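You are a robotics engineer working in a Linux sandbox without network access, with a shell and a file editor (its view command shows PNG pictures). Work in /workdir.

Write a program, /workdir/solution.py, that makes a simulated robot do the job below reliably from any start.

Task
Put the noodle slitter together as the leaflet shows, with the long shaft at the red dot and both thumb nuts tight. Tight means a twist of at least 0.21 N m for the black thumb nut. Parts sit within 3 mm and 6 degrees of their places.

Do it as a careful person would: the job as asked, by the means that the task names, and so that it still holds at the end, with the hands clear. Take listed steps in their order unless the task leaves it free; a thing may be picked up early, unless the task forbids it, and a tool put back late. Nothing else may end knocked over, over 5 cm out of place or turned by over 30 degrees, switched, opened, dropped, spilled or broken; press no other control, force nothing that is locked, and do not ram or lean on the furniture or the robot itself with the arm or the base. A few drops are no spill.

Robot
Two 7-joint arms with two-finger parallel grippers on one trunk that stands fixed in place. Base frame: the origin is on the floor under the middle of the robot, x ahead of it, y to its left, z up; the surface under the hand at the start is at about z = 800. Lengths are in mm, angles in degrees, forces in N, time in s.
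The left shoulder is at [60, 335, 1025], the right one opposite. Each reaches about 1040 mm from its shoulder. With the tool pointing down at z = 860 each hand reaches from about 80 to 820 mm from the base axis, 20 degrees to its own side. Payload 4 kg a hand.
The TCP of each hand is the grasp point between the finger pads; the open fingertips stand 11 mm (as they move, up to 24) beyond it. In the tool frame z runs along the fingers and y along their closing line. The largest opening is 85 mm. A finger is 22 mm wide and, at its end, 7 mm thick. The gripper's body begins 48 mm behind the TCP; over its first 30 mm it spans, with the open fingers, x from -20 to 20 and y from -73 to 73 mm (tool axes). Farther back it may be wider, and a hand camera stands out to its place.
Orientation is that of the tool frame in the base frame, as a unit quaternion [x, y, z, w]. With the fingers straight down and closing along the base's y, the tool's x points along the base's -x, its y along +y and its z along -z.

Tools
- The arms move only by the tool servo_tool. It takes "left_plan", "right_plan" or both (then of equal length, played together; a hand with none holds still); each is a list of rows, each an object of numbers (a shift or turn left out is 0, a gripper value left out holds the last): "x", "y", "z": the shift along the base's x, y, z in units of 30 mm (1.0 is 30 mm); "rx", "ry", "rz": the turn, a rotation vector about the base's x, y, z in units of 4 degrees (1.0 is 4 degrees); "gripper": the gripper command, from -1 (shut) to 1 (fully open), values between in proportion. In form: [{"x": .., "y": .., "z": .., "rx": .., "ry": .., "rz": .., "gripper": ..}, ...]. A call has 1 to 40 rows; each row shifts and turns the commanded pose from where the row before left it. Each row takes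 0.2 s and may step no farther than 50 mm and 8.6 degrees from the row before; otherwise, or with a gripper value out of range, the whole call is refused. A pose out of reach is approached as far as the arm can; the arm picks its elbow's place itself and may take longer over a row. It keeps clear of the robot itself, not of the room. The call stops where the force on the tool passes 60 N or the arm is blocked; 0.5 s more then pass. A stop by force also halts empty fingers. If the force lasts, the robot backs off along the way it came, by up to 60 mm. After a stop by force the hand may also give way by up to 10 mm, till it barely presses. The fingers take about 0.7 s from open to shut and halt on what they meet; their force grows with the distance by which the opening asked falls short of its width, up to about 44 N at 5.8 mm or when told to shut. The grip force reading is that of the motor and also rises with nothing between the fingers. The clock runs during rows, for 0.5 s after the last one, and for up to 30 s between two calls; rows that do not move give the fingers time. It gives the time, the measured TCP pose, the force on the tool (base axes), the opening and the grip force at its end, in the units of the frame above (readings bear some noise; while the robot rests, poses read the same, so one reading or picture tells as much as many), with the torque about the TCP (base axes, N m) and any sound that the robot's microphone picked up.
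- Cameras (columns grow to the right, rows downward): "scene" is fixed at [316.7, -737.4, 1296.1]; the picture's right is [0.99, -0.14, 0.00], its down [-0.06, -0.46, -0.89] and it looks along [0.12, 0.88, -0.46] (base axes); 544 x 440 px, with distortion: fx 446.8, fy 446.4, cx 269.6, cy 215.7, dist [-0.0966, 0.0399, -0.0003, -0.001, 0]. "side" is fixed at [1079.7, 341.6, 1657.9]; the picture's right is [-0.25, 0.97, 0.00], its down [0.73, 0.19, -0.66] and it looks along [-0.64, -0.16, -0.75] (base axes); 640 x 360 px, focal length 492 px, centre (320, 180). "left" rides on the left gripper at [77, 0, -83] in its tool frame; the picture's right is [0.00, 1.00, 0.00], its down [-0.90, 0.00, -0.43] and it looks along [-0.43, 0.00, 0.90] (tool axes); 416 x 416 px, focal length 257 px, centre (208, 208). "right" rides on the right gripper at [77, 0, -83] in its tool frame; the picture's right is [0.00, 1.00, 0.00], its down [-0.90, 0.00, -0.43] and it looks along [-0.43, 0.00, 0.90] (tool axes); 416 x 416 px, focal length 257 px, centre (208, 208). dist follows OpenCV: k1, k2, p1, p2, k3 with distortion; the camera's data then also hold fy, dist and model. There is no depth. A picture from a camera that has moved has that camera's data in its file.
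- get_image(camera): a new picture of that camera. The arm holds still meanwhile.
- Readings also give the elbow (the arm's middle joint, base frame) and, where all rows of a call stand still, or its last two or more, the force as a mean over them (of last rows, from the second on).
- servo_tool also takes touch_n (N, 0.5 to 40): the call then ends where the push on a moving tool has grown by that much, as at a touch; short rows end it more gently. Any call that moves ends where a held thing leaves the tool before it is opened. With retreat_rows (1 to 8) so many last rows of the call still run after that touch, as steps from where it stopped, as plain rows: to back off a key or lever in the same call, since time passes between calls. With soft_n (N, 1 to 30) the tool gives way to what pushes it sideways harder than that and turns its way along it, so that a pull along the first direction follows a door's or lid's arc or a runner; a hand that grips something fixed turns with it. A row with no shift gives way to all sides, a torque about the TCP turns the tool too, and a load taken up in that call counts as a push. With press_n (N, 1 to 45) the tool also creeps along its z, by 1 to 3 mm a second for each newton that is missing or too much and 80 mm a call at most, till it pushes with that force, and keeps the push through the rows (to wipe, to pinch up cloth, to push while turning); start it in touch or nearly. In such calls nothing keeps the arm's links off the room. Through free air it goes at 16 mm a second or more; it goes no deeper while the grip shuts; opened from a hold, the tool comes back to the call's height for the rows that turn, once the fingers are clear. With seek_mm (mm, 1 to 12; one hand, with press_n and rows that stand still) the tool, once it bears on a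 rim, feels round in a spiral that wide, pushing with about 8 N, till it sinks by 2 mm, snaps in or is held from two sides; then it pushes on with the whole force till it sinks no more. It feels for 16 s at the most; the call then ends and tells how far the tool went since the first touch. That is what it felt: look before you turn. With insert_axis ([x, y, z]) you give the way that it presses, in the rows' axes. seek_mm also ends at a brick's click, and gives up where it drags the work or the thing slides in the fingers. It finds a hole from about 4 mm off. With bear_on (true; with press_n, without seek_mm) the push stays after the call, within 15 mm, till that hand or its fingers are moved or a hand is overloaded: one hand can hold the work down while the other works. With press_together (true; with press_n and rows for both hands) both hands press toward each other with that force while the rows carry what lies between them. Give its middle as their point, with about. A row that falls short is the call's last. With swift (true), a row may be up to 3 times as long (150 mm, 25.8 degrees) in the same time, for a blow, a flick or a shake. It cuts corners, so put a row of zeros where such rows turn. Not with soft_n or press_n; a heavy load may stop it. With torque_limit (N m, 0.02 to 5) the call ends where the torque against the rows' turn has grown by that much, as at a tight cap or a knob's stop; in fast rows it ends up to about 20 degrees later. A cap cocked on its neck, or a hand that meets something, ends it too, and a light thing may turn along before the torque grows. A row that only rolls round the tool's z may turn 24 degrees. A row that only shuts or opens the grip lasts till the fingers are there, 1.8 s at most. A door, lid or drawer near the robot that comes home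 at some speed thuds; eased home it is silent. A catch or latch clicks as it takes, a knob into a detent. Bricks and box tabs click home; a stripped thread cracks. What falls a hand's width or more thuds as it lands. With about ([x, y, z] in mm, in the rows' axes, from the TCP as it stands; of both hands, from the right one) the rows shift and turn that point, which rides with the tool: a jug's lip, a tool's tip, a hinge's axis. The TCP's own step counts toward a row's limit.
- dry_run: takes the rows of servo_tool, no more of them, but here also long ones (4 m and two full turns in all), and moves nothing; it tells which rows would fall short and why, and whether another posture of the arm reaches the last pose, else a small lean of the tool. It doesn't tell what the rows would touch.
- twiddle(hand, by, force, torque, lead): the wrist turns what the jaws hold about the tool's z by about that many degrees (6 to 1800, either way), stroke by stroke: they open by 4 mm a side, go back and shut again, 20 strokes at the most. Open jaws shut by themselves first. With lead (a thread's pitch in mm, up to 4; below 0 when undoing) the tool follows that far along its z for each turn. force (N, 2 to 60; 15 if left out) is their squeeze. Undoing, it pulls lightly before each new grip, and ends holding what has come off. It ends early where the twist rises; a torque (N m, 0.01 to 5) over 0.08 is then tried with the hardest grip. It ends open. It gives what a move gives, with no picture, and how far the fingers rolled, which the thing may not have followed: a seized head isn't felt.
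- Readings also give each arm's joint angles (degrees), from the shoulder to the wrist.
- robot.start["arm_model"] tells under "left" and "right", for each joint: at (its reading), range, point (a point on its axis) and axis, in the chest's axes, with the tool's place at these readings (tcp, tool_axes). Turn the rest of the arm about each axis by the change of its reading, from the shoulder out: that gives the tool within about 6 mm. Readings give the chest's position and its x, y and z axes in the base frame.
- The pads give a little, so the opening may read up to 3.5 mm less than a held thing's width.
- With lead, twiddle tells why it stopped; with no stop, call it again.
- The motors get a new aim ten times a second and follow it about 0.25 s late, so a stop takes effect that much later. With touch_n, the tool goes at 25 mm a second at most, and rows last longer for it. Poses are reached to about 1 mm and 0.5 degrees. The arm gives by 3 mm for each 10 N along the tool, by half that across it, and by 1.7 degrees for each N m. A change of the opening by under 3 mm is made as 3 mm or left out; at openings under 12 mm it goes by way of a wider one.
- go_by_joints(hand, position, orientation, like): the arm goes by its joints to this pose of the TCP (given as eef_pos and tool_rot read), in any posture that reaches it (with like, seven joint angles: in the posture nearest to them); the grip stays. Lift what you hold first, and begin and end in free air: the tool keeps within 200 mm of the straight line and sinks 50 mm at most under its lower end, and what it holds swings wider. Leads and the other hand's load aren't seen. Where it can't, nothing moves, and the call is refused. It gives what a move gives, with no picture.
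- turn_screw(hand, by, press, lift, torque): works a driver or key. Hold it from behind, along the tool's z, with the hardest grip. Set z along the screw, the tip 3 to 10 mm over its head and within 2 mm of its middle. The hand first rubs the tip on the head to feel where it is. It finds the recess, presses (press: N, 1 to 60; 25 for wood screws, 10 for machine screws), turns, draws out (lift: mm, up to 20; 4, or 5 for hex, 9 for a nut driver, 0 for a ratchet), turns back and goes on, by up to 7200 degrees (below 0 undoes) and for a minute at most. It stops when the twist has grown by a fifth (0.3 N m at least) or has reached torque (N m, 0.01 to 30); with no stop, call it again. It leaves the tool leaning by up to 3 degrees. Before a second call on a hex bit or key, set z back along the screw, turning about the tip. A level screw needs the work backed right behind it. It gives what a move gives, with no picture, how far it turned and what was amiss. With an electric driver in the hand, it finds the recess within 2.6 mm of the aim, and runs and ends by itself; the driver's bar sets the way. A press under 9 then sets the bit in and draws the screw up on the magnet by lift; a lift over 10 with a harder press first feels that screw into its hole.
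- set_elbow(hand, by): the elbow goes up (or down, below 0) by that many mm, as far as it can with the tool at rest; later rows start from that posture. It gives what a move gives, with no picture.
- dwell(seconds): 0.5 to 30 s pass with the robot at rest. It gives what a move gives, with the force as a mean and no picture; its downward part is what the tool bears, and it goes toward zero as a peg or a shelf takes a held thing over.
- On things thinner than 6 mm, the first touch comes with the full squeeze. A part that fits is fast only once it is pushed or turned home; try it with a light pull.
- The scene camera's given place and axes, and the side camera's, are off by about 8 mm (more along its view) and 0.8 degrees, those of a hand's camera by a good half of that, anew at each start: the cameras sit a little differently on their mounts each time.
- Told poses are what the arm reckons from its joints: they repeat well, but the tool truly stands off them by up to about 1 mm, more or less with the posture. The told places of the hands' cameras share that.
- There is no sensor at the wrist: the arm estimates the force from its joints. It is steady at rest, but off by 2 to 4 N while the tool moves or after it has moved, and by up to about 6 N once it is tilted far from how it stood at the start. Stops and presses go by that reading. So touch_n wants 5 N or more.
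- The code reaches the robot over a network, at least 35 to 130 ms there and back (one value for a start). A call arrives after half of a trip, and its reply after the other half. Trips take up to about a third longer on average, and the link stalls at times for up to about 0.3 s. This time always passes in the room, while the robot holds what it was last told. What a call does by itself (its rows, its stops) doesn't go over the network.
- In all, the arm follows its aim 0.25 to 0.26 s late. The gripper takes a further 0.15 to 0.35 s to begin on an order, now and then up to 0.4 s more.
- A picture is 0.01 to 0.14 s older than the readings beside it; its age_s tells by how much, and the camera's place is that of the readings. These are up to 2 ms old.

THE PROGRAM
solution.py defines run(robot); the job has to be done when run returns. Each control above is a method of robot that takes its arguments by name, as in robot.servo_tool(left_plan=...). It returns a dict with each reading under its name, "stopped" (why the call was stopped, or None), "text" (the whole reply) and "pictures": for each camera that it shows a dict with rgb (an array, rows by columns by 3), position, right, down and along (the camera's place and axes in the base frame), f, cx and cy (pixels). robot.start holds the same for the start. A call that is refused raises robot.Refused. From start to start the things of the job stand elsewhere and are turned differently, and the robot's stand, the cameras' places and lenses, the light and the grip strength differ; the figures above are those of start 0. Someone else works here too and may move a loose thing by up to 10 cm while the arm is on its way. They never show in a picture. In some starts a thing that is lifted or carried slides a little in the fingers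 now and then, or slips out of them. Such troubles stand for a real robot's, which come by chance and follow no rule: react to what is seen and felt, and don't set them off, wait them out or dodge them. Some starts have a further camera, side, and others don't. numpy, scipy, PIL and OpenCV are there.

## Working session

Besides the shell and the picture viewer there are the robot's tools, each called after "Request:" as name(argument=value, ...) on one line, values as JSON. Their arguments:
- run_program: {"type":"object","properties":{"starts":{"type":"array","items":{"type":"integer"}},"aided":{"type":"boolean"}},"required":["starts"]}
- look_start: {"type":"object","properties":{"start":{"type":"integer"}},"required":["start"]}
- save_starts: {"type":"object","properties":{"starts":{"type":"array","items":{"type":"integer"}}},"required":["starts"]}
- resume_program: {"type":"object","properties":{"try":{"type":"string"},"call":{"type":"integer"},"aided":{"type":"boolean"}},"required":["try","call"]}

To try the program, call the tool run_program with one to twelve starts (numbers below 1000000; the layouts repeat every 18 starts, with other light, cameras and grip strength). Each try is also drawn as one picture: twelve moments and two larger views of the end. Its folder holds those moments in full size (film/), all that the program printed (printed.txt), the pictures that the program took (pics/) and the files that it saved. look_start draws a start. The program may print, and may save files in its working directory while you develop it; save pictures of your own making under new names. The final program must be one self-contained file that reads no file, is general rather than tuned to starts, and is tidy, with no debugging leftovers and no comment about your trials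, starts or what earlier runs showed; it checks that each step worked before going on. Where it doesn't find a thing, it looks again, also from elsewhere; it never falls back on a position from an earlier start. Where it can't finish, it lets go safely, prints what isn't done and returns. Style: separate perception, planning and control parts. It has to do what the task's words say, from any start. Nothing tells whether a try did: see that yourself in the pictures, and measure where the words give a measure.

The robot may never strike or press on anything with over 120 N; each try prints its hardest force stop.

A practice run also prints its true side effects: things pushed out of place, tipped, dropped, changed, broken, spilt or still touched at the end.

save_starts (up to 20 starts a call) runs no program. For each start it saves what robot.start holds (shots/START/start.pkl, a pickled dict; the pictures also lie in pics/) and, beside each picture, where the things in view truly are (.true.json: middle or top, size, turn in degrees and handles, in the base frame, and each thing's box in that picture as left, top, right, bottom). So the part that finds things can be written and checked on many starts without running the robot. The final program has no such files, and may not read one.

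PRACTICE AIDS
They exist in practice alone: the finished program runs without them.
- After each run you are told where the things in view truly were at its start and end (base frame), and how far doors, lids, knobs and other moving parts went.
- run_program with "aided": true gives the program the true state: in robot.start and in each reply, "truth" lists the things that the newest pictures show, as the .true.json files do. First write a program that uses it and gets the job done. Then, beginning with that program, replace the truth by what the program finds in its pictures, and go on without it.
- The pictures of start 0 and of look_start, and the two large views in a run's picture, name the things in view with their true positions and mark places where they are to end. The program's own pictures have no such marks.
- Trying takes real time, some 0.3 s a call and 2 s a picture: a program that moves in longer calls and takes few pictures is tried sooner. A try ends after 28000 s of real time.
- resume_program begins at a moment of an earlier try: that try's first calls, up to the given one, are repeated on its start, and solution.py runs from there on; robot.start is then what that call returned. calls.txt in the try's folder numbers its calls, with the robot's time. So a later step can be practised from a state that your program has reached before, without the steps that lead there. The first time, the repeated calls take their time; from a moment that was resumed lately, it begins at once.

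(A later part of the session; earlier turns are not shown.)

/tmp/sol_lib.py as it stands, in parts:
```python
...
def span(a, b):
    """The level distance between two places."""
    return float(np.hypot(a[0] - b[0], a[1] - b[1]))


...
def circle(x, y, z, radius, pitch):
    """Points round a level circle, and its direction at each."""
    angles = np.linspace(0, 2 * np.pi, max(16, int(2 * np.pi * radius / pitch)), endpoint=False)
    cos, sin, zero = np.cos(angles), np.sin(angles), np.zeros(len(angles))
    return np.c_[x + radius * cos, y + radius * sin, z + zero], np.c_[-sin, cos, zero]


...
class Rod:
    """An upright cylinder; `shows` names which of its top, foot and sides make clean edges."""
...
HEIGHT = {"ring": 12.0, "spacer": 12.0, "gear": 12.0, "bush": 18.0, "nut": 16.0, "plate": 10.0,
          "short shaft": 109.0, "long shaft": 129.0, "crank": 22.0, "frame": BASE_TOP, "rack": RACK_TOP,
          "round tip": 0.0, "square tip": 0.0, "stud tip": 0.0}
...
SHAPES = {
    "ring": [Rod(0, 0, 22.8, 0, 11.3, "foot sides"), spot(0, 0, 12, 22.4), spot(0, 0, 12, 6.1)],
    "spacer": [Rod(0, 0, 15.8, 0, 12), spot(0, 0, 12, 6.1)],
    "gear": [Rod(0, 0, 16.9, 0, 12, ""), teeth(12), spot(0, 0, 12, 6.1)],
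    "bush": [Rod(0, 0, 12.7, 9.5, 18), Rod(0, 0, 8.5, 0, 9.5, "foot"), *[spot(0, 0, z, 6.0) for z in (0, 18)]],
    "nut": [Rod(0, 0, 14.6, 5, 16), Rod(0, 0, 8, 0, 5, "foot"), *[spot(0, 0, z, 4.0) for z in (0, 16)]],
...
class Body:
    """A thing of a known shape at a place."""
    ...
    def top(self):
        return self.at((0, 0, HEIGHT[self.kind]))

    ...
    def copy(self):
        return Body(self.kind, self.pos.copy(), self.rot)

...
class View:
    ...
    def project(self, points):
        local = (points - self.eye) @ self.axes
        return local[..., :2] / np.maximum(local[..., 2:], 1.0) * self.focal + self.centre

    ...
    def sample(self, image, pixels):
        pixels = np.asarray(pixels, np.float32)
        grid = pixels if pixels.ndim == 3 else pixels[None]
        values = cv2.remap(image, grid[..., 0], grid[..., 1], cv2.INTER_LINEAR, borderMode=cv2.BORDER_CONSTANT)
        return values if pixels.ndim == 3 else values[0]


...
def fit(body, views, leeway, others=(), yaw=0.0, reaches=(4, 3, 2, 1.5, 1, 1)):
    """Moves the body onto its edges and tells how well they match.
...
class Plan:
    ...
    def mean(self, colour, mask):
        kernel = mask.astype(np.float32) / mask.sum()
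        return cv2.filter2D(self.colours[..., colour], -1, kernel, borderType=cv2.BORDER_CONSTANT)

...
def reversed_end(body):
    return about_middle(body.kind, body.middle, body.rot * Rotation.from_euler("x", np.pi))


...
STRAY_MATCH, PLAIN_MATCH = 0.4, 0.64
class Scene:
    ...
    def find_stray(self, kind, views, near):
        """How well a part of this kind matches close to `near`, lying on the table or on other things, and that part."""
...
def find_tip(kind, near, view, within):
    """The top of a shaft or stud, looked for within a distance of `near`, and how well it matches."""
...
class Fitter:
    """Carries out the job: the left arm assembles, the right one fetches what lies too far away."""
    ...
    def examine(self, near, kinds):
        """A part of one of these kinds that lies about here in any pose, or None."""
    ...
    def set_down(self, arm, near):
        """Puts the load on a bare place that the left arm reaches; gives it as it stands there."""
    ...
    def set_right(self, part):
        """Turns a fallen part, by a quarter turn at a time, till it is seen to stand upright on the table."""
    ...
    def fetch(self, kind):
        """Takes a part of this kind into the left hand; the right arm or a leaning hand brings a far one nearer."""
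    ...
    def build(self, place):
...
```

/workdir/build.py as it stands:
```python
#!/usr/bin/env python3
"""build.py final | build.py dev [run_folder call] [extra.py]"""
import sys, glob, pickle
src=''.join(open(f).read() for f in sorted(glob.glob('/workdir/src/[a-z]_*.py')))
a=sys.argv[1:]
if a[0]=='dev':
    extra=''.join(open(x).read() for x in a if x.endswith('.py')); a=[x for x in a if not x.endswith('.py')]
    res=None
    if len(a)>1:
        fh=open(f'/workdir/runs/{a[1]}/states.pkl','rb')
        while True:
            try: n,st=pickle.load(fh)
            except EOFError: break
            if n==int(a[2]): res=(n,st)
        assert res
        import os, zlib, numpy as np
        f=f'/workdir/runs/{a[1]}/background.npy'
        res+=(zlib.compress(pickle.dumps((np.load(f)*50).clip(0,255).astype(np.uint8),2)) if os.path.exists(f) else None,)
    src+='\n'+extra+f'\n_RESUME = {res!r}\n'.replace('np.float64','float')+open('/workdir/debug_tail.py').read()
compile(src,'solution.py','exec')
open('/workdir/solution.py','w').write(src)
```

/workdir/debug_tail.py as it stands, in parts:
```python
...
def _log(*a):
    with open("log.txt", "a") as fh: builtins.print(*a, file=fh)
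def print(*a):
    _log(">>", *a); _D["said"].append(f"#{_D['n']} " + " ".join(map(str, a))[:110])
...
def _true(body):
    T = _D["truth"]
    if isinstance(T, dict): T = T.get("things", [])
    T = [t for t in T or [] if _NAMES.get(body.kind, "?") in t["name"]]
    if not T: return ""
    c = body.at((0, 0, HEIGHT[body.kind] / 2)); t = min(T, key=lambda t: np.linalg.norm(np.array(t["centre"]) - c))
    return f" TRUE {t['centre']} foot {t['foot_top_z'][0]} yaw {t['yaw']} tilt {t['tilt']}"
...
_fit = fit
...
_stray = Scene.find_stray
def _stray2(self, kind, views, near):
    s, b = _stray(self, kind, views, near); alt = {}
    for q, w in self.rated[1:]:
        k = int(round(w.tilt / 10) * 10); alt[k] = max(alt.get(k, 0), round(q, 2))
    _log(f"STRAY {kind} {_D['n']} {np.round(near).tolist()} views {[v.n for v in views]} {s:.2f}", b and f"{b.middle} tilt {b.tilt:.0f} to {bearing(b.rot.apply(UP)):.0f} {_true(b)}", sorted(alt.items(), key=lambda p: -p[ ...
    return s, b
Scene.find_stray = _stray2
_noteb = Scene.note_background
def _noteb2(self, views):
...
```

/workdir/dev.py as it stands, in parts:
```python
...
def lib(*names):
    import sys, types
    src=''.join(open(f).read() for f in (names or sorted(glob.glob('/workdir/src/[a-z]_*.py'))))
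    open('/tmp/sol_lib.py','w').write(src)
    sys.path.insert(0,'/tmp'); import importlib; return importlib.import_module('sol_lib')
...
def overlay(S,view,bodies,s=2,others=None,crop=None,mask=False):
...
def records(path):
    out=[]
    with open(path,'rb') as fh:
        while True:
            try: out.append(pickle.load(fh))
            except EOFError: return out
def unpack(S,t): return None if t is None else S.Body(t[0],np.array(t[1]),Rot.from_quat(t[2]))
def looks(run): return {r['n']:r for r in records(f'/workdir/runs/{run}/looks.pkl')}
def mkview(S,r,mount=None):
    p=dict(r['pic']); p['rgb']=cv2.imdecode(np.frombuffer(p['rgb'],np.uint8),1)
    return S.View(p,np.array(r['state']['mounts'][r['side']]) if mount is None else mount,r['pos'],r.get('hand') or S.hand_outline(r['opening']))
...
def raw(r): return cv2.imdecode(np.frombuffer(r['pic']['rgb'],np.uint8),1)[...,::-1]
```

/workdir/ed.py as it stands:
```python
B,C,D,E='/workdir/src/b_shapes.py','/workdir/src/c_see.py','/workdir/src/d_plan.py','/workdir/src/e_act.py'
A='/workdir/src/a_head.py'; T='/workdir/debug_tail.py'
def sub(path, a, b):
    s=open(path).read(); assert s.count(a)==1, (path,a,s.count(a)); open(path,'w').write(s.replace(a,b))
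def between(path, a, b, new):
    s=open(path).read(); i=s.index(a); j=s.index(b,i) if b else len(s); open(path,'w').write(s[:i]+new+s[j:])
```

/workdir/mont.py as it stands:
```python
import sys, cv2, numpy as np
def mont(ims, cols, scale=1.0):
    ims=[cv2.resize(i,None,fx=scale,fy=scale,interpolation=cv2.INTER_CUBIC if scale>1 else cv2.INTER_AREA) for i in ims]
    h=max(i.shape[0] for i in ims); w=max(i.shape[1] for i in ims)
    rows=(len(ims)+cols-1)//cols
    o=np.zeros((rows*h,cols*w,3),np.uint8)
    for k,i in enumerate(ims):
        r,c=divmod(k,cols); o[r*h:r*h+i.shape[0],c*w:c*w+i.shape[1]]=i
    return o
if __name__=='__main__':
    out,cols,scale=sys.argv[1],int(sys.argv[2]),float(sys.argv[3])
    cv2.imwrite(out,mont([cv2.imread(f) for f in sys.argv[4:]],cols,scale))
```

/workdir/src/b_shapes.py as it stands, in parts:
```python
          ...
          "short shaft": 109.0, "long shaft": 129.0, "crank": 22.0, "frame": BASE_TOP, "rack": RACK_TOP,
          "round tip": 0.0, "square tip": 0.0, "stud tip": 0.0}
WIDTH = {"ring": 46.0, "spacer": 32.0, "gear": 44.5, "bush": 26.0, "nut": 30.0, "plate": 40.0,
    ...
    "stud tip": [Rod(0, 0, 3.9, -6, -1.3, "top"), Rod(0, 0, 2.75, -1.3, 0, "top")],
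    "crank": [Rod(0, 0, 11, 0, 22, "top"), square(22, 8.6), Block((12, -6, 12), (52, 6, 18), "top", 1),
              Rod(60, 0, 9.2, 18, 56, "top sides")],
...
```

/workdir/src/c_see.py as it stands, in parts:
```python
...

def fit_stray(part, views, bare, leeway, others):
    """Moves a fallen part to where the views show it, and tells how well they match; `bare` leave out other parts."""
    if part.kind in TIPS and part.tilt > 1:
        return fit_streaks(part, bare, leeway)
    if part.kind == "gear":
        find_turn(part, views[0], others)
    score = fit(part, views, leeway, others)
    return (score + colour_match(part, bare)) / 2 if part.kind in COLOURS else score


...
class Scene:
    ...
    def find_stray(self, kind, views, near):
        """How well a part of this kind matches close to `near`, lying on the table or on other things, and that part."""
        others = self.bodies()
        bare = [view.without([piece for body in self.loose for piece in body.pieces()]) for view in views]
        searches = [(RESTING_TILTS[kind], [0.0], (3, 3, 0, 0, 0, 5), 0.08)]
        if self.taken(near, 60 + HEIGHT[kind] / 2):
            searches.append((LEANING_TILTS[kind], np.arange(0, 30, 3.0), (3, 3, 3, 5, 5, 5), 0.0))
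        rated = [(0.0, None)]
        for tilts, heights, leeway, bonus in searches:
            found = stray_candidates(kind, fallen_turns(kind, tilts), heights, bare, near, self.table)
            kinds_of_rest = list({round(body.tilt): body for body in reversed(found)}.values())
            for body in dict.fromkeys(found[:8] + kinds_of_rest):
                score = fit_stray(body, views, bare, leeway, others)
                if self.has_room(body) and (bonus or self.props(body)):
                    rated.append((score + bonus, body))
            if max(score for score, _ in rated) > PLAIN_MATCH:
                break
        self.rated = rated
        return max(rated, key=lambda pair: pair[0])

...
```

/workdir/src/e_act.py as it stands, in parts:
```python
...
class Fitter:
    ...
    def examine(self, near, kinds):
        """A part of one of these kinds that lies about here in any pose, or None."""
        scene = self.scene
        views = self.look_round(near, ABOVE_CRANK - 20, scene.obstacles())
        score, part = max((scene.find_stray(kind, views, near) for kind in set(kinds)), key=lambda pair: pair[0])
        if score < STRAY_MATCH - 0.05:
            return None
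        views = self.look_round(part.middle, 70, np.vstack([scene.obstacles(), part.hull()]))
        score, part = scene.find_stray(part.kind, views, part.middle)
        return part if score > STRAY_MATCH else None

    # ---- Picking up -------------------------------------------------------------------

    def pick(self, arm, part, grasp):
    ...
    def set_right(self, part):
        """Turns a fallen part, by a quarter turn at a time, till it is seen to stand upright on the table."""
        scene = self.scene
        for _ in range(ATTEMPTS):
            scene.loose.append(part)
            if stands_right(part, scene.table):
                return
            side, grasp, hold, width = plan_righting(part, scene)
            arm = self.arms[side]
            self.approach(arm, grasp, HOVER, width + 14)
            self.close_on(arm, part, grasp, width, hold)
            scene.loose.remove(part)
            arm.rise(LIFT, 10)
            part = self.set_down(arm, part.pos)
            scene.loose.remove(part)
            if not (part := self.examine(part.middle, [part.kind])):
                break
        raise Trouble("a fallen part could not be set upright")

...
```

```bash
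cd /workdir && cat > t29.py <<'EOF'
from dev import *
import os
S=lib()
def curve(V,c):
    out=[]
    for ch in (1.2,1.4,1.5,1.75,2.0,2.1,2.3):
        S.SHAPES['x']=[S.Rod(0,0,5.9,-14,-ch,'top'),S.Rod(0,0,6-ch,-ch,0,'top')]; S.HEIGHT['x']=0
        b=S.Body('x',np.array(c)); out.append(S.fit(b,V,(1,1,1*(len(V)>1),0,0,0),reaches=(2,1.5,1,1)))
    return np.array(out)
for run,ns,c in (('026_start64',(122,124,126,128),(524,-70,909.3)),('019_start49',(114,116,118,120),(569.9,95.6,908.7)),('019_start49',(183,185,187,189),(468.5,211.3,922.7))):
    L=looks(run); V=[mkview(S,L[n]) for n in ns]
    for v in V: print(run,round(np.linalg.norm(v.eye-c)),curve([v],c))
for f in sorted(glob.glob('runs/0[12]*/looks.pkl'))[5:]:
    run=f.split('/')[1]
    F=[r for r in records(f'runs/{run}/fits.pkl') if r['why']=='refit_loose' and r['after'][0]=='short shaft'][:1] if os.path.exists(f'runs/{run}/fits.pkl') else []
    for r in F:
        v=mkview(S,looks(run)[r['n']]); c=unpack(S,r['after']).top
        t=S.find_tip('round tip',c,v,3)[0]
        if t: k=curve([v],t.pos); print(run,round(np.linalg.norm(v.eye-c)),k, '%.2f'%(k[5]-k[1]))
EOF
python3 t29.py
```

```text
026_start64 125 [0.64 0.64 0.65 0.73 0.84 0.83 0.76]
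026_start64 123 [0.55 0.64 0.7  0.73 0.62 0.55 0.43]
026_start64 124 [0.66 0.69 0.7  0.69 0.84 0.86 0.8 ]
026_start64 124 [0.57 0.68 0.74 0.77 0.62 0.53 0.47]
019_start49 123 [0.6  0.61 0.64 0.73 0.71 0.66 0.5 ]
019_start49 121 [0.66 0.7  0.69 0.76 0.62 0.44 0.38]
019_start49 121 [0.54 0.59 0.69 0.74 0.61 0.55 0.37]
019_start49 122 [0.75 0.72 0.66 0.45 0.37 0.37 0.36]
019_start49 113 [0.35 0.4  0.39 0.48 0.66 0.65 0.63]
019_start49 179 [0.69 0.71 0.72 0.78 0.8  0.8  0.74]
019_start49 145 [0.68 0.64 0.61 0.45 0.39 0.39 0.37]
019_start49 111 [0.53 0.68 0.68 0.54 0.45 0.46 0.42]
013_start21 158 [0.49 0.52 0.55 0.58 0.59 0.58 0.54] 0.06
013_start22 157 [0.57 0.64 0.67 0.7  0.67 0.64 0.54] -0.00
013_start23 162 [0.54 0.54 0.56 0.65 0.74 0.74 0.76] 0.20
013_start24 167 [0.6  0.67 0.67 0.68 0.63 0.61 0.54] -0.06
013_start25 156 [0.57 0.61 0.62 0.69 0.77 0.78 0.76] 0.18
015_start26 142 [0.62 0.65 0.64 0.72 0.78 0.77 0.7 ] 0.13
015_start27 138 [0.46 0.46 0.47 0.52 0.55 0.54 0.53] 0.08
015_start28 137 [0.58 0.59 0.6  0.69 0.74 0.73 0.66] 0.14
015_start29 140 [0.58 0.58 0.58 0.62 0.72 0.73 0.7 ] 0.15
015_start30 121 [0.46 0.46 0.51 0.58 0.6  0.59 0.54] 0.13
015_start31 140 [0.47 0.47 0.49 0.52 0.53 0.52 0.48] 0.05
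015_start32 149 [0.62 0.64 0.66 0.76 0.81 0.78 0.7 ] 0.14
015_start33 147 [0.53 0.53 0.55 0.6  0.63 0.63 0.6 ] 0.10
016_start34 140 [0.46 0.49 0.51 0.5  0.49 0.48 0.45] -0.01
016_start35 134 [0.46 0.48 0.5  0.56 0.58 0.58 0.52] 0.10
016_start36 142 [0.55 0.62 0.64 0.71 0.71 0.69 0.6 ] 0.07
019_start43 133 [0.63 0.64 0.65 0.71 0.79 0.8  0.76] 0.15
019_start44 137 [0.57 0.62 0.63 0.68 0.75 0.75 0.7 ] 0.13
019_start45 141 [0.59 0.62 0.66 0.73 0.73 0.71 0.63] 0.09
019_start46 142 [0.6  0.6  0.59 0.64 0.73 0.74 0.71] 0.14
019_start47 145 [0.47 0.49 0.49 0.51 0.59 0.62 0.65] 0.14
019_start48 141 [0.52 0.55 0.57 0.61 0.58 0.56 0.52] 0.01
019_start49 139 [0.5  0.55 0.55 0.53 0.49 0.46 0.41] -0.09
019_start50 152 [0.62 0.62 0.64 0.72 0.75 0.76 0.69] 0.14
023_start52 150 [0.46 0.48 0.5  0.55 0.55 0.54 0.5 ] 0.05
023_start54 144 [0.49 0.53 0.54 0.56 0.55 0.53 0.49] 0.01
023_start55 139 [0.5  0.5  0.51 0.56 0.58 0.57 0.55] 0.07
023_start56 141 [0.57 0.58 0.59 0.64 0.63 0.6  0.53] 0.02
023_start57 136 [0.64 0.65 0.63 0.74 0.76 0.74 0.65] 0.09
023_start58 148 [0.42 0.42 0.44 0.47 0.53 0.53 0.53] 0.10
026_start59 143 [0.64 0.66 0.67 0.75 0.82 0.82 0.77] 0.16
026_start60 139 [0.53 0.58 0.61 0.62 0.55 0.52 0.47] -0.06
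026_start61 140 [0.65 0.66 0.68 0.76 0.83 0.83 0.79] 0.17
026_start62 134 [0.6  0.61 0.61 0.66 0.75 0.75 0.7 ] 0.14
026_start63 133 [0.53 0.51 0.52 0.59 0.62 0.61 0.56] 0.10
026_start64 143 [0.55 0.57 0.58 0.63 0.7  0.71 0.67] 0.14
026_start65 144 [0.62 0.65 0.62 0.72 0.79 0.76 0.67] 0.11
026_start66 141 [0.44 0.45 0.49 0.54 0.59 0.61 0.57] 0.16
026_start67 134 [0.5  0.53 0.55 0.59 0.6  0.59 0.54] 0.07
026_start69 143 [0.44 0.49 0.5  0.55 0.55 0.55 0.51] 0.06
```

```bash
cd /workdir && python3 - <<'EOF'
from ed import *
sub(B,'''          "round tip": 0.0, "square tip": 0.0, "stud tip": 0.0}''','''          "round tip": 0.0, "square tip": 0.0, "stud tip": 0.0, "wide chamfer": 0.0, "narrow chamfer": 0.0}''')
sub(B,'''    "crank": [Rod(0, 0, 11,''','''    "wide chamfer": [Rod(0, 0, 5.9, -14, -2.0, "top"), Rod(0, 0, 4.0, -2.0, 0, "top")],
    "narrow chamfer": [Rod(0, 0, 5.9, -14, -1.4, "top"), Rod(0, 0, 4.6, -1.4, 0, "top")],
    "crank": [Rod(0, 0, 11,''')
sub(C,'''def fit_stray(part''','''def on_its_head(shaft, views):
    """Whether close views show the standing short shaft with its foot, which has the narrower chamfer, on top."""
    head, foot = (fit(Body(end, shaft.top), views, (1, 1, 1, 0, 0, 0), reaches=(2, 1.5, 1, 1))
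                  for end in ("wide chamfer", "narrow chamfer"))
    return foot > head + 0.02


def fit_stray(part''')
sub(C,"        self.rated = rated\n","")
sub(E,'''        score, part = scene.find_stray(part.kind, views, part.middle)
        return part if score > STRAY_MATCH else None
''','''        score, part = scene.find_stray(part.kind, views, part.middle)
        if score < STRAY_MATCH:
            return None
        return reversed_end(part) if part.kind == "short shaft" and part.tilt < 5 and on_its_head(part, views) else part
''')
sub(E,'''            part = self.set_down(arm, part.pos)
            scene.loose.remove(part)
            if not (part := self.examine(part.middle, [part.kind])):
                break
''','''            laid = self.set_down(arm, part.pos)
            scene.loose.remove(laid)
            if not (part := self.examine(laid.middle, [laid.kind])):
                break
            if part.kind == "short shaft" and span(part.top, laid.top) > HEIGHT[part.kind] / 1.4:
                part = reversed_end(part)  # its ends can't be told apart while it lies
''')
between(T,'''    s, b = _stray(self, kind, views, near); alt''','''    _log(f"STRAY''','''    s, b = _stray(self, kind, views, near)
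''')
sub(T,''', sorted(alt.items(), key=lambda p: -p[1])[:4])''',')')
sub(T,'''_noteb = Scene''','''_head = on_its_head
def on_its_head(shaft, views):
    r = _head(shaft, views); _log("  ENDS", r, [round(_fit(Body(e, shaft.top), views, (1, 1, 1, 0, 0, 0), reaches=(2, 1.5, 1, 1)), 2) for e in ("wide chamfer", "narrow chamfer")], _true(shaft)); return r
_noteb = Scene''')
EOF
cat > x_flip.py <<'EOF'
def _assemble(self):
    self.fetch("short shaft")
    part = self.set_down(self.arm, self.arm.pos)
    self.scene.loose.remove(part)
    part = self.examine(part.middle, [part.kind])
    print("first", part.tilt)
    self.set_right(reversed_end(part) if part.tilt < 5 else part)
    print("righted")
    self.build(self.steps[0])
Fitter.assemble = _assemble
EOF
python3 build.py dev x_flip.py; awk 'length>120{print FILENAME": "FNR": "length}' src/[a-z]_*.py
```

```text
src/b_shapes.py: 115: 124
src/c_see.py: 234: 122
src/c_see.py: 527: 122
src/c_see.py: 692: 121
src/c_see.py: 725: 121
src/e_act.py: 15: 126
src/e_act.py: 426: 121
```

Request:
run_program(starts=[24,49,60,34], aided=true)

```text
start 24: the program ran to its end; ended at 643 s after 209 calls; force stops 0; side effects: none; picture: runs/027_start24/film.png
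truly, at the start (base frame, mm): slitter frame middle [547.0, 94.0, 865.0], turned -30.0 degrees; short shaft middle [646.0, 457.0, 861.0], turned -87.0 degrees; long shaft middle [649.0, 408.0, 871.0], turned -87.0 degrees; steel slitting ring middle [494.0, 523.0, 806.0], turned 49.0 degrees; blue spacer middle [507.0, -148.0, 806.0], turned 3.0 degrees; steel slitting ring middle [434.0, 320.0, 806.0], turned -6.0 degrees; blue spacer middle [460.0, -350.0, 806.0], turned 31.0 degrees; steel slitting ring middle [356.0, 416.0, 806.0], turned -27.0 degrees; blue spacer middle [363.0, -235.0, 806.0], turned -40.0 degrees; steel slitting ring middle [492.0, 433.0, 806.0], turned 76.0 degrees; blue spacer middle [521.0, 292.0, 806.0], turned -145.0 degrees; steel slitting ring middle [401.0, 156.0, 806.0], turned -90.0 degrees; blue spacer middle [408.0, -140.0, 806.0], turned 29.0 degrees; red gear middle [645.0, -154.0, 806.0], turned -54.0 degrees; red gear middle [710.0, -233.0, 806.0], turned 130.0 degrees; bearing plate middle [493.0, -54.0, 805.0], turned 9.0 degrees
truly, at the end (base frame, mm): slitter frame middle [547.0, 94.0, 865.0], turned -30.0 degrees; short shaft middle [530.0, 104.0, 869.0], turned -17.0 degrees; long shaft middle [649.0, 408.0, 871.0], turned -87.0 degrees; steel slitting ring middle [494.0, 523.0, 806.0], turned 49.0 degrees; blue spacer middle [507.0, -148.0, 806.0], turned 3.0 degrees; steel slitting ring middle [434.0, 320.0, 806.0], turned -6.0 degrees; blue spacer middle [460.0, -350.0, 806.0], turned 31.0 degrees; steel slitting ring middle [356.0, 416.0, 806.0], turned -27.0 degrees; blue spacer middle [363.0, -235.0, 806.0], turned -40.0 degrees; steel slitting ring middle [492.0, 433.0, 806.0], turned 76.0 degrees; blue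 spacer middle [521.0, 292.0, 806.0], turned -145.0 degrees; steel slitting ring middle [401.0, 156.0, 806.0], turned -90.0 degrees; blue spacer middle [408.0, -140.0, 806.0], turned 29.0 degrees; red gear middle [645.0, -154.0, 806.0], turned -54.0 degrees; red gear middle [710.0, -233.0, 806.0], turned 130.0 degrees; bearing plate middle [493.0, -54.0, 805.0], turned 9.0 degrees
#71 first 0.0
#183 righted
#209 Not fitted: long shaft, spacer, ring, ring, spacer, spacer, ring, ring, spacer, spacer, ring, gear, gear, plat
END calls 209 t 642.6 pecks [] untwists 2

start 49: the program ran to its end; ended at 537 s after 163 calls; force stops 0; side effects: none; picture: runs/027_start49/film.png
truly, at the start (base frame, mm): slitter frame middle [441.0, 219.0, 865.0], turned -98.0 degrees; short shaft middle [644.0, 524.0, 861.0], turned -88.0 degrees; long shaft middle [646.0, 474.0, 871.0], turned -88.0 degrees; steel slitting ring middle [389.0, 564.0, 806.0], turned -146.0 degrees; blue spacer middle [553.0, -198.0, 806.0], turned -109.0 degrees; steel slitting ring middle [551.0, 336.0, 806.0], turned -162.0 degrees; blue spacer middle [335.0, -214.0, 806.0], turned 83.0 degrees; steel slitting ring middle [590.0, 630.0, 806.0], turned 169.0 degrees; blue spacer middle [536.0, -273.0, 806.0], turned -24.0 degrees; steel slitting ring middle [485.0, 610.0, 806.0], turned 127.0 degrees; blue spacer middle [300.0, 12.0, 806.0], turned 126.0 degrees; steel slitting ring middle [302.0, 543.0, 806.0], turned -61.0 degrees; blue spacer middle [310.0, 95.0, 806.0], turned -179.0 degrees; red gear middle [375.0, -86.0, 806.0], turned -25.0 degrees; red gear middle [406.0, 45.0, 806.0], turned 107.0 degrees; bearing plate middle [630.0, -77.0, 805.0], turned 82.0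 degrees
truly, at the end (base frame, mm): slitter frame middle [441.0, 219.0, 865.0], turned -98.0 degrees; short shaft middle [499.0, 434.0, 806.0], turned 29.0 degrees; long shaft middle [645.0, 475.0, 871.0], turned -88.0 degrees; steel slitting ring middle [389.0, 564.0, 806.0], turned -146.0 degrees; blue spacer middle [553.0, -198.0, 806.0], turned -109.0 degrees; steel slitting ring middle [551.0, 336.0, 806.0], turned -162.0 degrees; blue spacer middle [335.0, -214.0, 806.0], turned 83.0 degrees; steel slitting ring middle [590.0, 630.0, 806.0], turned 169.0 degrees; blue spacer middle [536.0, -273.0, 806.0], turned -24.0 degrees; steel slitting ring middle [485.0, 610.0, 806.0], turned 127.0 degrees; blue spacer middle [300.0, 12.0, 806.0], turned 126.0 degrees; steel slitting ring middle [302.0, 543.0, 806.0], turned -61.0 degrees; blue spacer middle [310.0, 95.0, 806.0], turned -179.0 degrees; red gear middle [375.0, -86.0, 806.0], turned -25.0 degrees; red gear middle [406.0, 45.0, 806.0], turned 107.0 degrees; bearing plate middle [630.0, -77.0, 805.0], turned 82.0 degrees
#71 first 180.0
#160 Stopped: the short shaft slipped out of the fingers
#163 Not fitted: short shaft, long shaft, spacer, ring, ring, spacer, spacer, ring, ring, spacer, spacer, ring, gea
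END calls 163 t 537.3 pecks [] untwists None

start 60: the program ran to its end; ended at 472 s after 151 calls; force stops 0; side effects: none; picture: runs/027_start60/film.png
truly, at the start (base frame, mm): slitter frame middle [547.0, 94.0, 865.0], turned -30.0 degrees; short shaft middle [646.0, 457.0, 861.0], turned -87.0 degrees; long shaft middle [649.0, 408.0, 871.0], turned -87.0 degrees; steel slitting ring middle [494.0, 523.0, 806.0], turned 49.0 degrees; blue spacer middle [507.0, -148.0, 806.0], turned 3.0 degrees; steel slitting ring middle [434.0, 320.0, 806.0], turned -6.0 degrees; blue spacer middle [460.0, -350.0, 806.0], turned 31.0 degrees; steel slitting ring middle [356.0, 416.0, 806.0], turned -27.0 degrees; blue spacer middle [363.0, -235.0, 806.0], turned -40.0 degrees; steel slitting ring middle [492.0, 433.0, 806.0], turned 76.0 degrees; blue spacer middle [521.0, 292.0, 806.0], turned -145.0 degrees; steel slitting ring middle [401.0, 156.0, 806.0], turned -90.0 degrees; blue spacer middle [408.0, -140.0, 806.0], turned 29.0 degrees; red gear middle [645.0, -154.0, 806.0], turned -54.0 degrees; red gear middle [710.0, -233.0, 806.0], turned 130.0 degrees; bearing plate middle [493.0, -54.0, 805.0], turned 9.0 degrees
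truly, at the end (base frame, mm): 
#71 first 0.0
#125 righted
#151 Not fitted: long shaft, spacer, ring, ring, spacer, spacer, ring, ring, spacer, spacer, ring, gear, gear, plat
END calls 151 t 472.0 pecks [] untwists None

start 34: the program ran to its end; ended at 445 s after 130 calls; force stops 0; side effects: none; picture: runs/027_start34/film.png
truly, at the start (base frame, mm): slitter frame middle [452.0, 132.0, 865.0], turned -92.0 degrees; short shaft middle [594.0, 480.0, 861.0], turned -89.0 degrees; long shaft middle [595.0, 430.0, 871.0], turned -89.0 degrees; steel slitting ring middle [346.0, -7.0, 806.0], turned 100.0 degrees; blue spacer middle [405.0, -176.0, 806.0], turned -71.0 degrees; steel slitting ring middle [261.0, 432.0, 806.0], turned 105.0 degrees; blue spacer middle [337.0, -271.0, 806.0], turned -37.0 degrees; steel slitting ring middle [452.0, 403.0, 806.0], turned 42.0 degrees; blue spacer middle [273.0, -147.0, 806.0], turned -152.0 degrees; steel slitting ring middle [701.0, 491.0, 806.0], turned -43.0 degrees; blue spacer middle [371.0, -341.0, 806.0], turned -55.0 degrees; steel slitting ring middle [340.0, 356.0, 806.0], turned 106.0 degrees; blue spacer middle [334.0, 166.0, 806.0], turned 83.0 degrees; red gear middle [555.0, 237.0, 806.0], turned 98.0 degrees; red gear middle [374.0, -92.0, 806.0], turned -99.0 degrees; bearing plate middle [564.0, -33.0, 805.0], turned 99.0 degrees
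truly, at the end (base frame, mm): 
#71 first 0.0
#127 Stopped: a fallen part could not be set upright
#130 Not fitted: short shaft, long shaft, spacer, ring, ring, spacer, spacer, ring, ring, spacer, spacer, ring, gea
END calls 130 t 444.8 pecks [] untwists 1
```

```bash
cd /workdir && for s in 24 49 60 34; do echo == $s; grep "ENDS\|STRAY\|RIGHTING\|SET DOWN\|>>\|NOT AT\|find_built" runs/027_start$s/log.txt | sed -E 's/views \[[^]]*\]//; s/short shaft//; s/np.float64//g; s/([0-9]\.[0-9])[0-9]+/\1/g' | cut -c1-170; done
```

```text
== 24
  #54 SET DOWN  [599.9  544.8 854.4] tilt 0 lean -0
STRAY  62 [600.0, 545.0, 854.0]  0.6 [600.3 544.6 854.3] tilt 0 to 0  TRUE [600.0, 545.0, 855.0] foot 800.0 yaw -132.0 tilt 0
STRAY  71 [600.0, 545.0, 854.0]  0.5 [600.3 544.8 854.3] tilt 0 to 0  TRUE [600.0, 545.0, 855.0] foot 800.0 yaw -132.0 tilt 0
  ENDS False [0.6, 0.5]  TRUE [600.0, 545.0, 855.0] foot 800.0 yaw -132.0 tilt 0
>> first 0.0
  RIGHTING  tilt 180: ('left', Pose(pos=array([584.1, 549.1, 874.1]), yaw=(165.0), lean=(-56.0)), (0, 0, 46), 12.0)
  #81 SET DOWN  [523.7 602.2 805.8] tilt 90 lean 34
STRAY  89 [524.0, 602.0, 806.0]  0.6 [527.2 608.4 805.7] tilt 90 to -30  TRUE [527.0, 608.0, 806.0] foot 800.0 yaw 61.0 tilt 90
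STRAY  98 [527.0, 608.0, 806.0]  0.7 [527.6 607.1 805.7] tilt 90 to -29  TRUE [527.0, 608.0, 806.0] foot 800.0 yaw 61.0 tilt 90
  RIGHTING  tilt 90: ('left', Pose(pos=array([529.9, 605.8, 827.4]), yaw=331.1, lean=(36.0)), (0, 0, 46), 12.0)
  #108 SET DOWN  [570.9 575.8 854.4] tilt 1 lean -54
STRAY  118 [571.0, 576.0, 854.0]  0.6 [570.9 575.9 854.3] tilt 0 to 0 
STRAY  127 [571.0, 576.0, 854.0]  0.6 [571.0 575.8 854.3] tilt 0 to 0 
  ENDS True [0.5, 0.6] 
  RIGHTING  tilt 180: ('left', Pose(pos=array([554.8, 580.1, 874.1]), yaw=(165.0), lean=(-56.0)), (0, 0, 46), 12.0)
  #137 SET DOWN  [487.5 619.9 805.8] tilt 90 lean 34
STRAY  145 [488.0, 620.0, 806.0]  0.6 [487.4 617.2 805.7] tilt 90 to -15  TRUE [487.0, 617.0, 806.0] foot 798.0 yaw -105.0 tilt 90
STRAY  154 [487.0, 617.0, 806.0]  0.7 [488.3 616.4 805.7] tilt 90 to -15  TRUE [487.0, 617.0, 806.0] foot 798.0 yaw -105.0 tilt 90
  RIGHTING  tilt 90: ('left', Pose(pos=array([475.4, 619.8, 827.4]), yaw=345.1, lean=(36.0)), (0, 0, 62), 12.0)
  #164 SET DOWN  [540.3  603.8 854.4] tilt 1 lean -55
STRAY  174 [540.0, 604.0, 854.0]  0.7 [540.5 604.1 854.3] tilt 0 to 0  TRUE [540.0, 604.0, 855.0] foot 800.0 yaw 43.0 tilt 0
STRAY  183 [541.0, 604.0, 854.0]  0.5 [540.4 603.9 854.3] tilt 0 to 0  TRUE [540.0, 604.0, 855.0] foot 800.0 yaw 43.0 tilt 0
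  ENDS False [0.6, 0.5]  TRUE [540.0, 604.0, 855.0] foot 800.0 yaw 43.0 tilt 0
>> righted
  fit#206 find_built  m=0.7 pos [529.0 104.8 814.0] d [-0.4  0.5  0.1] yaw -29.8 (+0.0) tilt 0.3 TRUE [530.0, 104.0, 869.0] foot 814.0 yaw -17.0 tilt 0
>> Not fitted: long shaft, spacer, ring, ring, spacer, spacer, ring, ring, spacer, spacer, ring, gear, gear, plate, bush, bush, nut, nut, crank
== 49
  #54 SET DOWN  [509.9 514.7 854.1] tilt 0 lean 0
STRAY  62 [510.0, 515.0, 854.0]  0.6 [510.5 515.4 854.1] tilt 0 to 0  TRUE [511.0, 515.0, 855.0] foot 800.0 yaw -133.0 tilt 0
STRAY  71 [511.0, 515.0, 854.0]  0.4 [510.8  515.2 854.1] tilt 0 to 0  TRUE [511.0, 515.0, 855.0] foot 800.0 yaw -133.0 tilt 0
  ENDS True [0.5, 0.5]  TRUE [511.0, 515.0, 855.0] foot 800.0 yaw -133.0 tilt 0
>> first 180.0
  RIGHTING  tilt 180: ('left', Pose(pos=array([516.7, 525.4, 846.9]), yaw=(240.0), lean=(36.0)), (0, 0, 78), 12.0)
  #81 SET DOWN  [524.0 461.9 805.5] tilt 90 lean -54
STRAY  89 [524.0, 462.0, 806.0]  0.6 [523.9 461.3 805.5] tilt 90 to 104  TRUE [524.0, 462.0, 806.0] foot 799.0 yaw 14.0 tilt 90
STRAY  98 [524.0, 461.0, 806.0]  0.6 [523.9 462.1 805.5] tilt 90 to -76  TRUE [524.0, 462.0, 806.0] foot 799.0 yaw 14.0 tilt 90
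  RIGHTING  tilt 90: ('left', Pose(pos=array([527.1, 449.1, 827.1]), yaw=104.0, lean=(36.0)), (0, 0, 62), 12.0)
  #110 SET DOWN  [509.8 514.1 854.1] tilt 0 lean -54
STRAY  118 [510.0, 514.0, 854.0]  0.6 [509.0 514.3 854.1] tilt 0 to 0 
STRAY  127 [509.0, 514.0, 854.0]  0.4 [509.4 514.2  854.1] tilt 0 to 0 
  ENDS True [0.3, 0.5] 
  RIGHTING  tilt 180: ('left', Pose(pos=array([517.8, 505.8, 892.9]), yaw=(135.0), lean=(36.0)), (0, 0, 32), 12.0)
  #137 SET DOWN  [507.8 438.3 805.6] tilt 90 lean -54
STRAY  145 [508.0, 438.0, 806.0]  0.7 [507.6  438.7  805.5] tilt 90 to 119  TRUE [508.0, 439.0, 806.0] foot 799.0 yaw 30.0 tilt 90
STRAY  154 [508.0, 439.0, 806.0]  0.7 [507.2 438.9 805.5] tilt 90 to -60  TRUE [508.0, 439.0, 806.0] foot 799.0 yaw 30.0 tilt 90
  RIGHTING  tilt 90: ('left', Pose(pos=array([513.8, 427.3, 827.1]), yaw=119.5, lean=(36.0)), (0, 0, 62), 12.0)
>> Stopped: the  slipped out of the fingers
>> Not fitted: , long shaft, spacer, ring, ring, spacer, spacer, ring, ring, spacer, spacer, ring, gear, gear, plate, bush, bush, nut, nut, crank
== 60
  #54 SET DOWN  [600.7 544.8 854.2] tilt 0 lean -0
STRAY  62 [601.0, 545.0, 854.0]  0.6 [600.5 545.3  854.2] tilt 0 to 0  TRUE [601.0, 545.0, 855.0] foot 800.0 yaw -132.0 tilt 0
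STRAY  71 [601.0, 545.0, 854.0]  0.5 [600.8 545.0 854.2] tilt 0 to 0  TRUE [601.0, 545.0, 855.0] foot 800.0 yaw -132.0 tilt 0
  ENDS False [0.6, 0.5]  TRUE [601.0, 545.0, 855.0] foot 800.0 yaw -132.0 tilt 0
>> first 0.0
  RIGHTING  tilt 180: ('left', Pose(pos=array([584.7, 549.4, 874.0]), yaw=(165.0), lean=(-56.0)), (0, 0, 46), 12.0)
  #81 SET DOWN  [518.2 589.6 805.8] tilt 90 lean 34
STRAY  89 [518.0, 590.0, 806.0]  0.6 [517.9 590.2 805.6] tilt 90 to 165  TRUE [518.0, 589.0, 806.0] foot 798.0 yaw -105.0 tilt 90
STRAY  98 [518.0, 590.0, 806.0]  0.7 [518.7 589.1 805.6] tilt 90 to 166  TRUE [518.0, 589.0, 806.0] foot 798.0 yaw -105.0 tilt 90
  RIGHTING  tilt 90: ('left', Pose(pos=array([505.8, 592.5, 827.2]), yaw=345.5, lean=(36.0)), (0, 0, 62), 12.0)
  #108 SET DOWN  [570.9 575.2  854.2] tilt 0 lean -54
STRAY  116 [571.0, 575.0, 854.0]  0.5 [570.5 576.1 854.2] tilt 0 to 0 
STRAY  125 [571.0, 576.0, 854.0]  0.5 [570.7 575.6 854.2] tilt 0 to 0 
  ENDS False [0.6, 0.6] 
>> righted
  fit#148 find_built  m=0.7 pos [528.8  104.8 813.8] d [-0.6  0.6  0.1] yaw -29.9 (+0.0) tilt 0.3
>> Not fitted: long shaft, spacer, ring, ring, spacer, spacer, ring, ring, spacer, spacer, ring, gear, gear, plate, bush, bush, nut, nut, crank
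== 34
  #54 SET DOWN  [600.3 574.8 854.1 ] tilt 1 lean -0
STRAY  62 [600.0, 575.0, 854.0]  0.5 [601.0 575.9 854.0] tilt 0 to 0  TRUE [602.0, 576.0, 855.0] foot 800.0 yaw -120.0 tilt 0
STRAY  71 [601.0, 576.0, 854.0]  0.4 [600.8 576.2 854.0] tilt 0 to 0  TRUE [602.0, 576.0, 855.0] foot 800.0 yaw -120.0 tilt 0
  ENDS False [0.5, 0.5]  TRUE [602.0, 576.0, 855.0] foot 800.0 yaw -120.0 tilt 0
>> first 0.0
  RIGHTING  tilt 180: ('left', Pose(pos=array([584.7, 580.5, 857.8]), yaw=(165.0), lean=(-56.0)), (0, 0, 62), 12.0)
  #81 SET DOWN  [553.0 602.0 805.4] tilt 90 lean 34
STRAY  89 [553.0, 602.0, 805.0]  0.7 [551.8 602.7 805.4] tilt 90 to -30  TRUE [553.0, 602.0, 806.0] foot 799.0 yaw -120.0 tilt 90
STRAY  98 [552.0, 603.0, 805.0]  0.7 [552.1 602.   805.4] tilt 90 to 150  TRUE [553.0, 602.0, 806.0] foot 799.0 yaw -120.0 tilt 90
  RIGHTING  tilt 90: ('left', Pose(pos=array([540.5, 608.6, 827.0]), yaw=330.0, lean=(36.0)), (0, 0, 62), 12.0)
  #108 SET DOWN  [570.7 605.0 854.0] tilt 0 lean -54
STRAY  118 [571.0, 605.0, 854.0]  0.5 [569.6 605.5 854.0] tilt 0 to 0 
STRAY  127 [570.0, 606.0, 854.0]  0.3 [569.7 605.3 854.0] tilt 0 to 0 
>> Stopped: a fallen part could not be set upright
>> Not fitted: , long shaft, spacer, ring, ring, spacer, spacer, ring, ring, spacer, spacer, ring, gear, gear, plate, bush, bush, nut, nut, crank
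```

```bash
cd /workdir && cat > t29.py <<'EOF'
from dev import *
import os,re
S=lib()
cases=[('026_start64',128,0),('027_start24',71,0),('027_start24',183,0),('027_start49',71,0),('027_start60',71,0),('027_start34',71,0),('019_start49',120,1),('027_start24',127,1),('027_start49',127,1),('027_start60',125,1),('027_start34',127,1)]
def get(run,n):
    l=[l for l in open(f'runs/{run}/log.txt') if l.startswith(f'STRAY short shaft {n} ')][0]
    m=re.search(r'views \[([^\]]*)\] (\S+) \[([^\]]*)\]',l); L=looks(run)
    ns=[int(x) for x in m.group(1).split(',')]
    V=[mkview(S,L[k]) for k in ns]
    for v,k in zip(V,ns): v.rawrgb=raw(L[k])[...,::-1].astype(np.float32)
    return V,np.array(m.group(3).split(),float)+[0,0,54.5],float(m.group(2))
if __name__=='__main__':
  rows=[]
  for run,n,down in cases:
    V,c,s=get(run,n); txt=[]
    b=S.Body('wide chamfer',c.copy()); sw=S.fit(b,V,(1,1,1,0,0,0),reaches=(2,1.5,1,1))
    b2=S.Body('narrow chamfer',c.copy()); sn=S.fit(b2,V,(1,1,1,0,0,0),reaches=(2,1.5,1,1))
    row=[]
    for v in V:
        rs=np.arange(3.4,5.2,0.1); sc=[]
        for r in rs:
            S.SHAPES['x']=[S.Rod(0,0,r,-1,0,'top')]; S.HEIGHT['x']=0
            sc.append(S.fit(S.Body('x',b.pos.copy()),[v],(.5,.5,0,0,0,0),reaches=(1.5,1,1)))
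        txt.append('%.1f(%3d)'%(rs[np.argmax(sc)],v.sample(v.rawrgb,v.project(b.pos[None]))[0].mean()))
        w=S.copy(v); w.rgb=v.rawrgb; row.append(overlay(S,w,[],s=4,crop=(b.pos,66)))
    rows.append(np.hstack(row))
    print(run,n,'DOWN' if down else 'up  ','%.2f wide %.2f narrow %.2f'%(s,sw,sn),' '.join(txt))
  rows.append(rows[0]*0)
  cv2.imwrite('/tmp/a.png',np.hstack([np.vstack(rows[:6]),np.vstack(rows[6:])]))
EOF
python3 t29.py
```

```text
026_start64 128 up   0.62 wide 0.71 narrow 0.61 3.9( 39) 4.4(254) 3.9( 33) 4.3(250)
027_start24 71 up   0.56 wide 0.67 narrow 0.59 3.9( 52) 3.9( 40) 4.4(239) 4.1( 72)
027_start24 183 up   0.53 wide 0.62 narrow 0.55 4.0( 96) 3.9( 50) 4.4(254) 3.9( 36)
027_start49 71 up   0.45 wide 0.54 narrow 0.56 3.8( 52) 3.9( 41) 4.4(252) 4.2(128)
027_start60 71 up   0.53 wide 0.68 narrow 0.59 3.8( 55) 3.8( 42) 4.5(254) 4.0( 66)
027_start34 71 up   0.43 wide 0.58 narrow 0.55 3.8( 51) 3.8( 63) 4.5(248) 3.9( 63)
019_start49 120 DOWN 0.47 wide 0.53 narrow 0.62 4.1( 39) 4.3( 81) 4.3( 48) 4.7(254)
027_start24 127 DOWN 0.60 wide 0.55 narrow 0.65 4.3( 56) 4.2( 46) 4.7(242) 4.2( 44)
027_start49 127 DOWN 0.45 wide 0.39 narrow 0.51 4.2( 62) 4.1( 40) 4.7(248) 4.5(128)
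027_start60 125 DOWN 0.54 wide 0.62 narrow 0.64 4.2( 64) 4.2( 47) 4.7(254) 4.2( 55)
027_start34 127 DOWN 0.39 wide 0.45 narrow 0.55 4.1( 43) 4.3( 72) 4.8(254) 4.3( 57)
```

View /tmp/a.png

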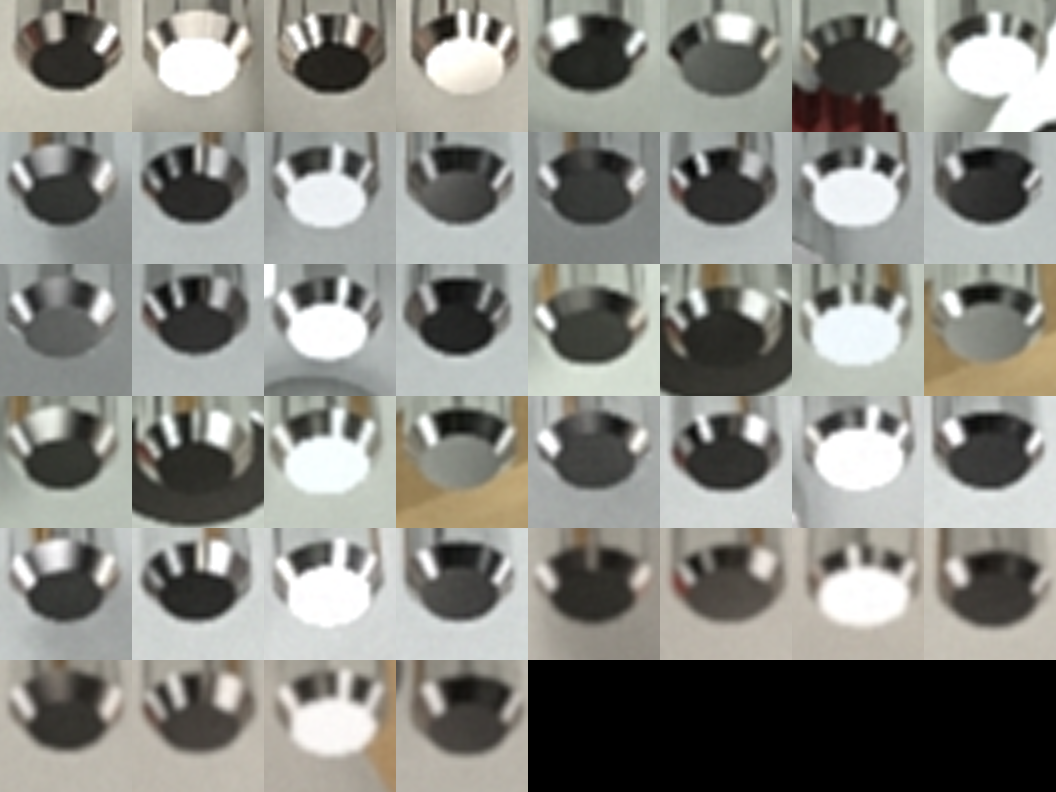

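```bash
cd /workdir && cat > t30.py <<'EOF'
from t29 import *
def face_radius(middle, view):
    radii, rays = np.arange(3.0, 5.4, 0.05), S.circle(0, 0, 0, 1, 2*np.pi / 36.5)[0]
    tones = view.sample(view.tone, view.project(middle + radii[:, None, None] * rays)).mean(2)
    edges = radii[np.abs(np.gradient(tones, axis=0)).argmax(0)]
    return np.median(edges.reshape(2, -1).mean(0)), tones[0].mean()
for run,n,down in cases:
    V,c,s=get(run,n)
    b=S.Body('round tip',c.copy()); sw=S.fit(b,V,(1,1,1,0,0,0),reaches=(2,1.5,1,1))
    R=np.array([face_radius(b.pos,v) for v in V])
    k=R[:,0]-0.45*(R[:,1]-5)
    print(run,n,'DOWN' if down else 'up  ','%.2f tip %.2f'%(s,sw),R[:,0],R[:,1],k,'%.2f'%np.median(k))
EOF
python3 t30.py
```

```text
026_start64 128 up   0.62 tip 0.66 [3.85 4.4  3.86 4.29] [4.41 5.69 4.29 5.64] [4.12 4.09 4.18 4.  ] 4.10
027_start24 71 up   0.56 tip 0.61 [3.96 3.95 4.44 4.14] [4.5  4.39 5.64 4.71] [4.19 4.22 4.15 4.27] 4.21
027_start24 183 up   0.53 tip 0.54 [4.12 3.95 4.44 3.84] [4.91 4.47 5.69 4.38] [4.17 4.19 4.13 4.12] 4.15
027_start49 71 up   0.45 tip 0.46 [3.79 3.97 4.5  4.35] [4.51 4.49 5.68 5.14] [4.01 4.2  4.19 4.29] 4.20
027_start60 71 up   0.53 tip 0.66 [3.84 3.91 4.64 4.  ] [4.53 4.36 5.69 4.67] [4.05 4.2  4.33 4.15] 4.17
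027_start34 71 up   0.43 tip 0.52 [3.86 3.99 4.52 4.11] [4.47 4.64 5.67 4.66] [4.1  4.15 4.22 4.27] 4.19
019_start49 120 DOWN 0.47 tip 0.43 [4.07 4.4  4.36 4.72] [4.32 4.81 4.48 5.69] [4.38 4.48 4.6  4.42] 4.45
027_start24 127 DOWN 0.60 tip 0.47 [4.3  4.29 4.7  4.27] [4.55 4.44 5.65 4.44] [4.5  4.54 4.41 4.53] 4.51
027_start49 127 DOWN 0.45 tip 0.38 [4.36 4.2  4.66 4.62] [4.62 4.51 5.66 5.13] [4.53 4.42 4.37 4.57] 4.48
027_start60 125 DOWN 0.54 tip 0.45 [4.29 4.24 4.77 4.24] [4.67 4.49 5.69 4.57] [4.44 4.47 4.47 4.43] 4.45
027_start34 127 DOWN 0.39 tip 0.37 [4.32 4.41 4.69 4.71] [4.42 4.71 5.68 4.62] [4.59 4.54 4.38 4.88] 4.56
```

```bash
cd /workdir && grep -n "chamfer\|on_its_head\|BOX_MARGIN" src/*.py debug_tail.py | cut -c1-170; grep -H "STRAY long shaft" runs/0{18,19,2?}_start*/log.txt | grep " tilt 0 to" | sed -E 's/views \[[^]]*\]//' | cut -c1-150; grep -H "refit_loose .* shaft" runs/0{18,19,2?}_start*/log.txt | grep "foot 800" | cut -c1-130
```

```text
src/b_shapes.py:136:          "round tip": 0.0, "square tip": 0.0, "stud tip": 0.0, "wide chamfer": 0.0, "narrow chamfer": 0.0}
src/b_shapes.py:154:    "wide chamfer": [Rod(0, 0, 5.9, -14, -2.0, "top"), Rod(0, 0, 4.0, -2.0, 0, "top")],
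src/b_shapes.py:155:    "narrow chamfer": [Rod(0, 0, 5.9, -14, -1.4, "top"), Rod(0, 0, 4.6, -1.4, 0, "top")],
src/c_see.py:539:def on_its_head(shaft, views):
src/c_see.py:540:    """Whether close views show the standing short shaft with its foot, which has the narrower chamfer, on top."""
src/c_see.py:542:                  for end in ("wide chamfer", "narrow chamfer"))
src/d_plan.py:9:HOVER, PALM_ROOM, BOX_MARGIN = 60.0, 43.0, 15.0
src/d_plan.py:216:        if room > -BOX_MARGIN and (best is None or merit > best[0]):
src/e_act.py:265:        return reversed_end(part) if part.kind == "short shaft" and part.tilt < 5 and on_its_head(part, views) else part
debug_tail.py:107:_head = on_its_head
debug_tail.py:108:def on_its_head(shaft, views):
debug_tail.py:109:    r = _head(shaft, views); _log("  ENDS", r, [round(_fit(Body(e, shaft.top), views, (1, 1, 1, 0, 0, 0), reaches=(2, 1.5, 1, 1)), 2) for e in ("wide ch
runs/026_start64/log.txt:STRAY long shaft 254 [526.0, -26.0, 865.0]  0.70 [524.94 -25.26 864.79] tilt 0 to 0  TRUE [525.0, -25.0, 865.0] foot 800.0 ya
runs/026_start64/log.txt:STRAY long shaft 263 [525.0, -25.0, 865.0]  0.63 [524.95 -25.38 864.79] tilt 0 to 0  TRUE [525.0, -25.0, 865.0] foot 800.0 ya
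runs/026_start64/log.txt:STRAY long shaft 399 [525.0, -26.0, 865.0]  0.68 [521.96 -25.06 864.79] tilt 0 to 0  TRUE [522.0, -25.0, 865.0] foot 800.0 ya
runs/026_start64/log.txt:STRAY long shaft 408 [522.0, -25.0, 865.0]  0.60 [522.06 -24.97 864.79] tilt 0 to 0  TRUE [522.0, -25.0, 865.0] foot 800.0 ya
runs/026_start64/log.txt:  fit#130 refit_loose short shaft m=0.43 pos [523.54 -69.23 800.29] d [-0.53  0.72  0.  ] yaw -0.0 (-0.0)
runs/026_start64/log.txt:  fit#265 refit_loose long shaft m=0.42 pos [524.41 -25.13 800.29] d [-0.54  0.25  0.  ] yaw 8.0 (+5.9) t
runs/026_start64/log.txt:  fit#410 refit_loose long shaft m=0.35 pos [521.65 -24.5  800.29] d [-0.42  0.47  0.  ] yaw -0.4 (-0.7) 
runs/027_start24/log.txt:  fit#185 refit_loose short shaft m=0.59 pos [539.51 603.62 799.89] d [-0.92 -0.3   0.  ] yaw 0.0 (+0.0) 
```

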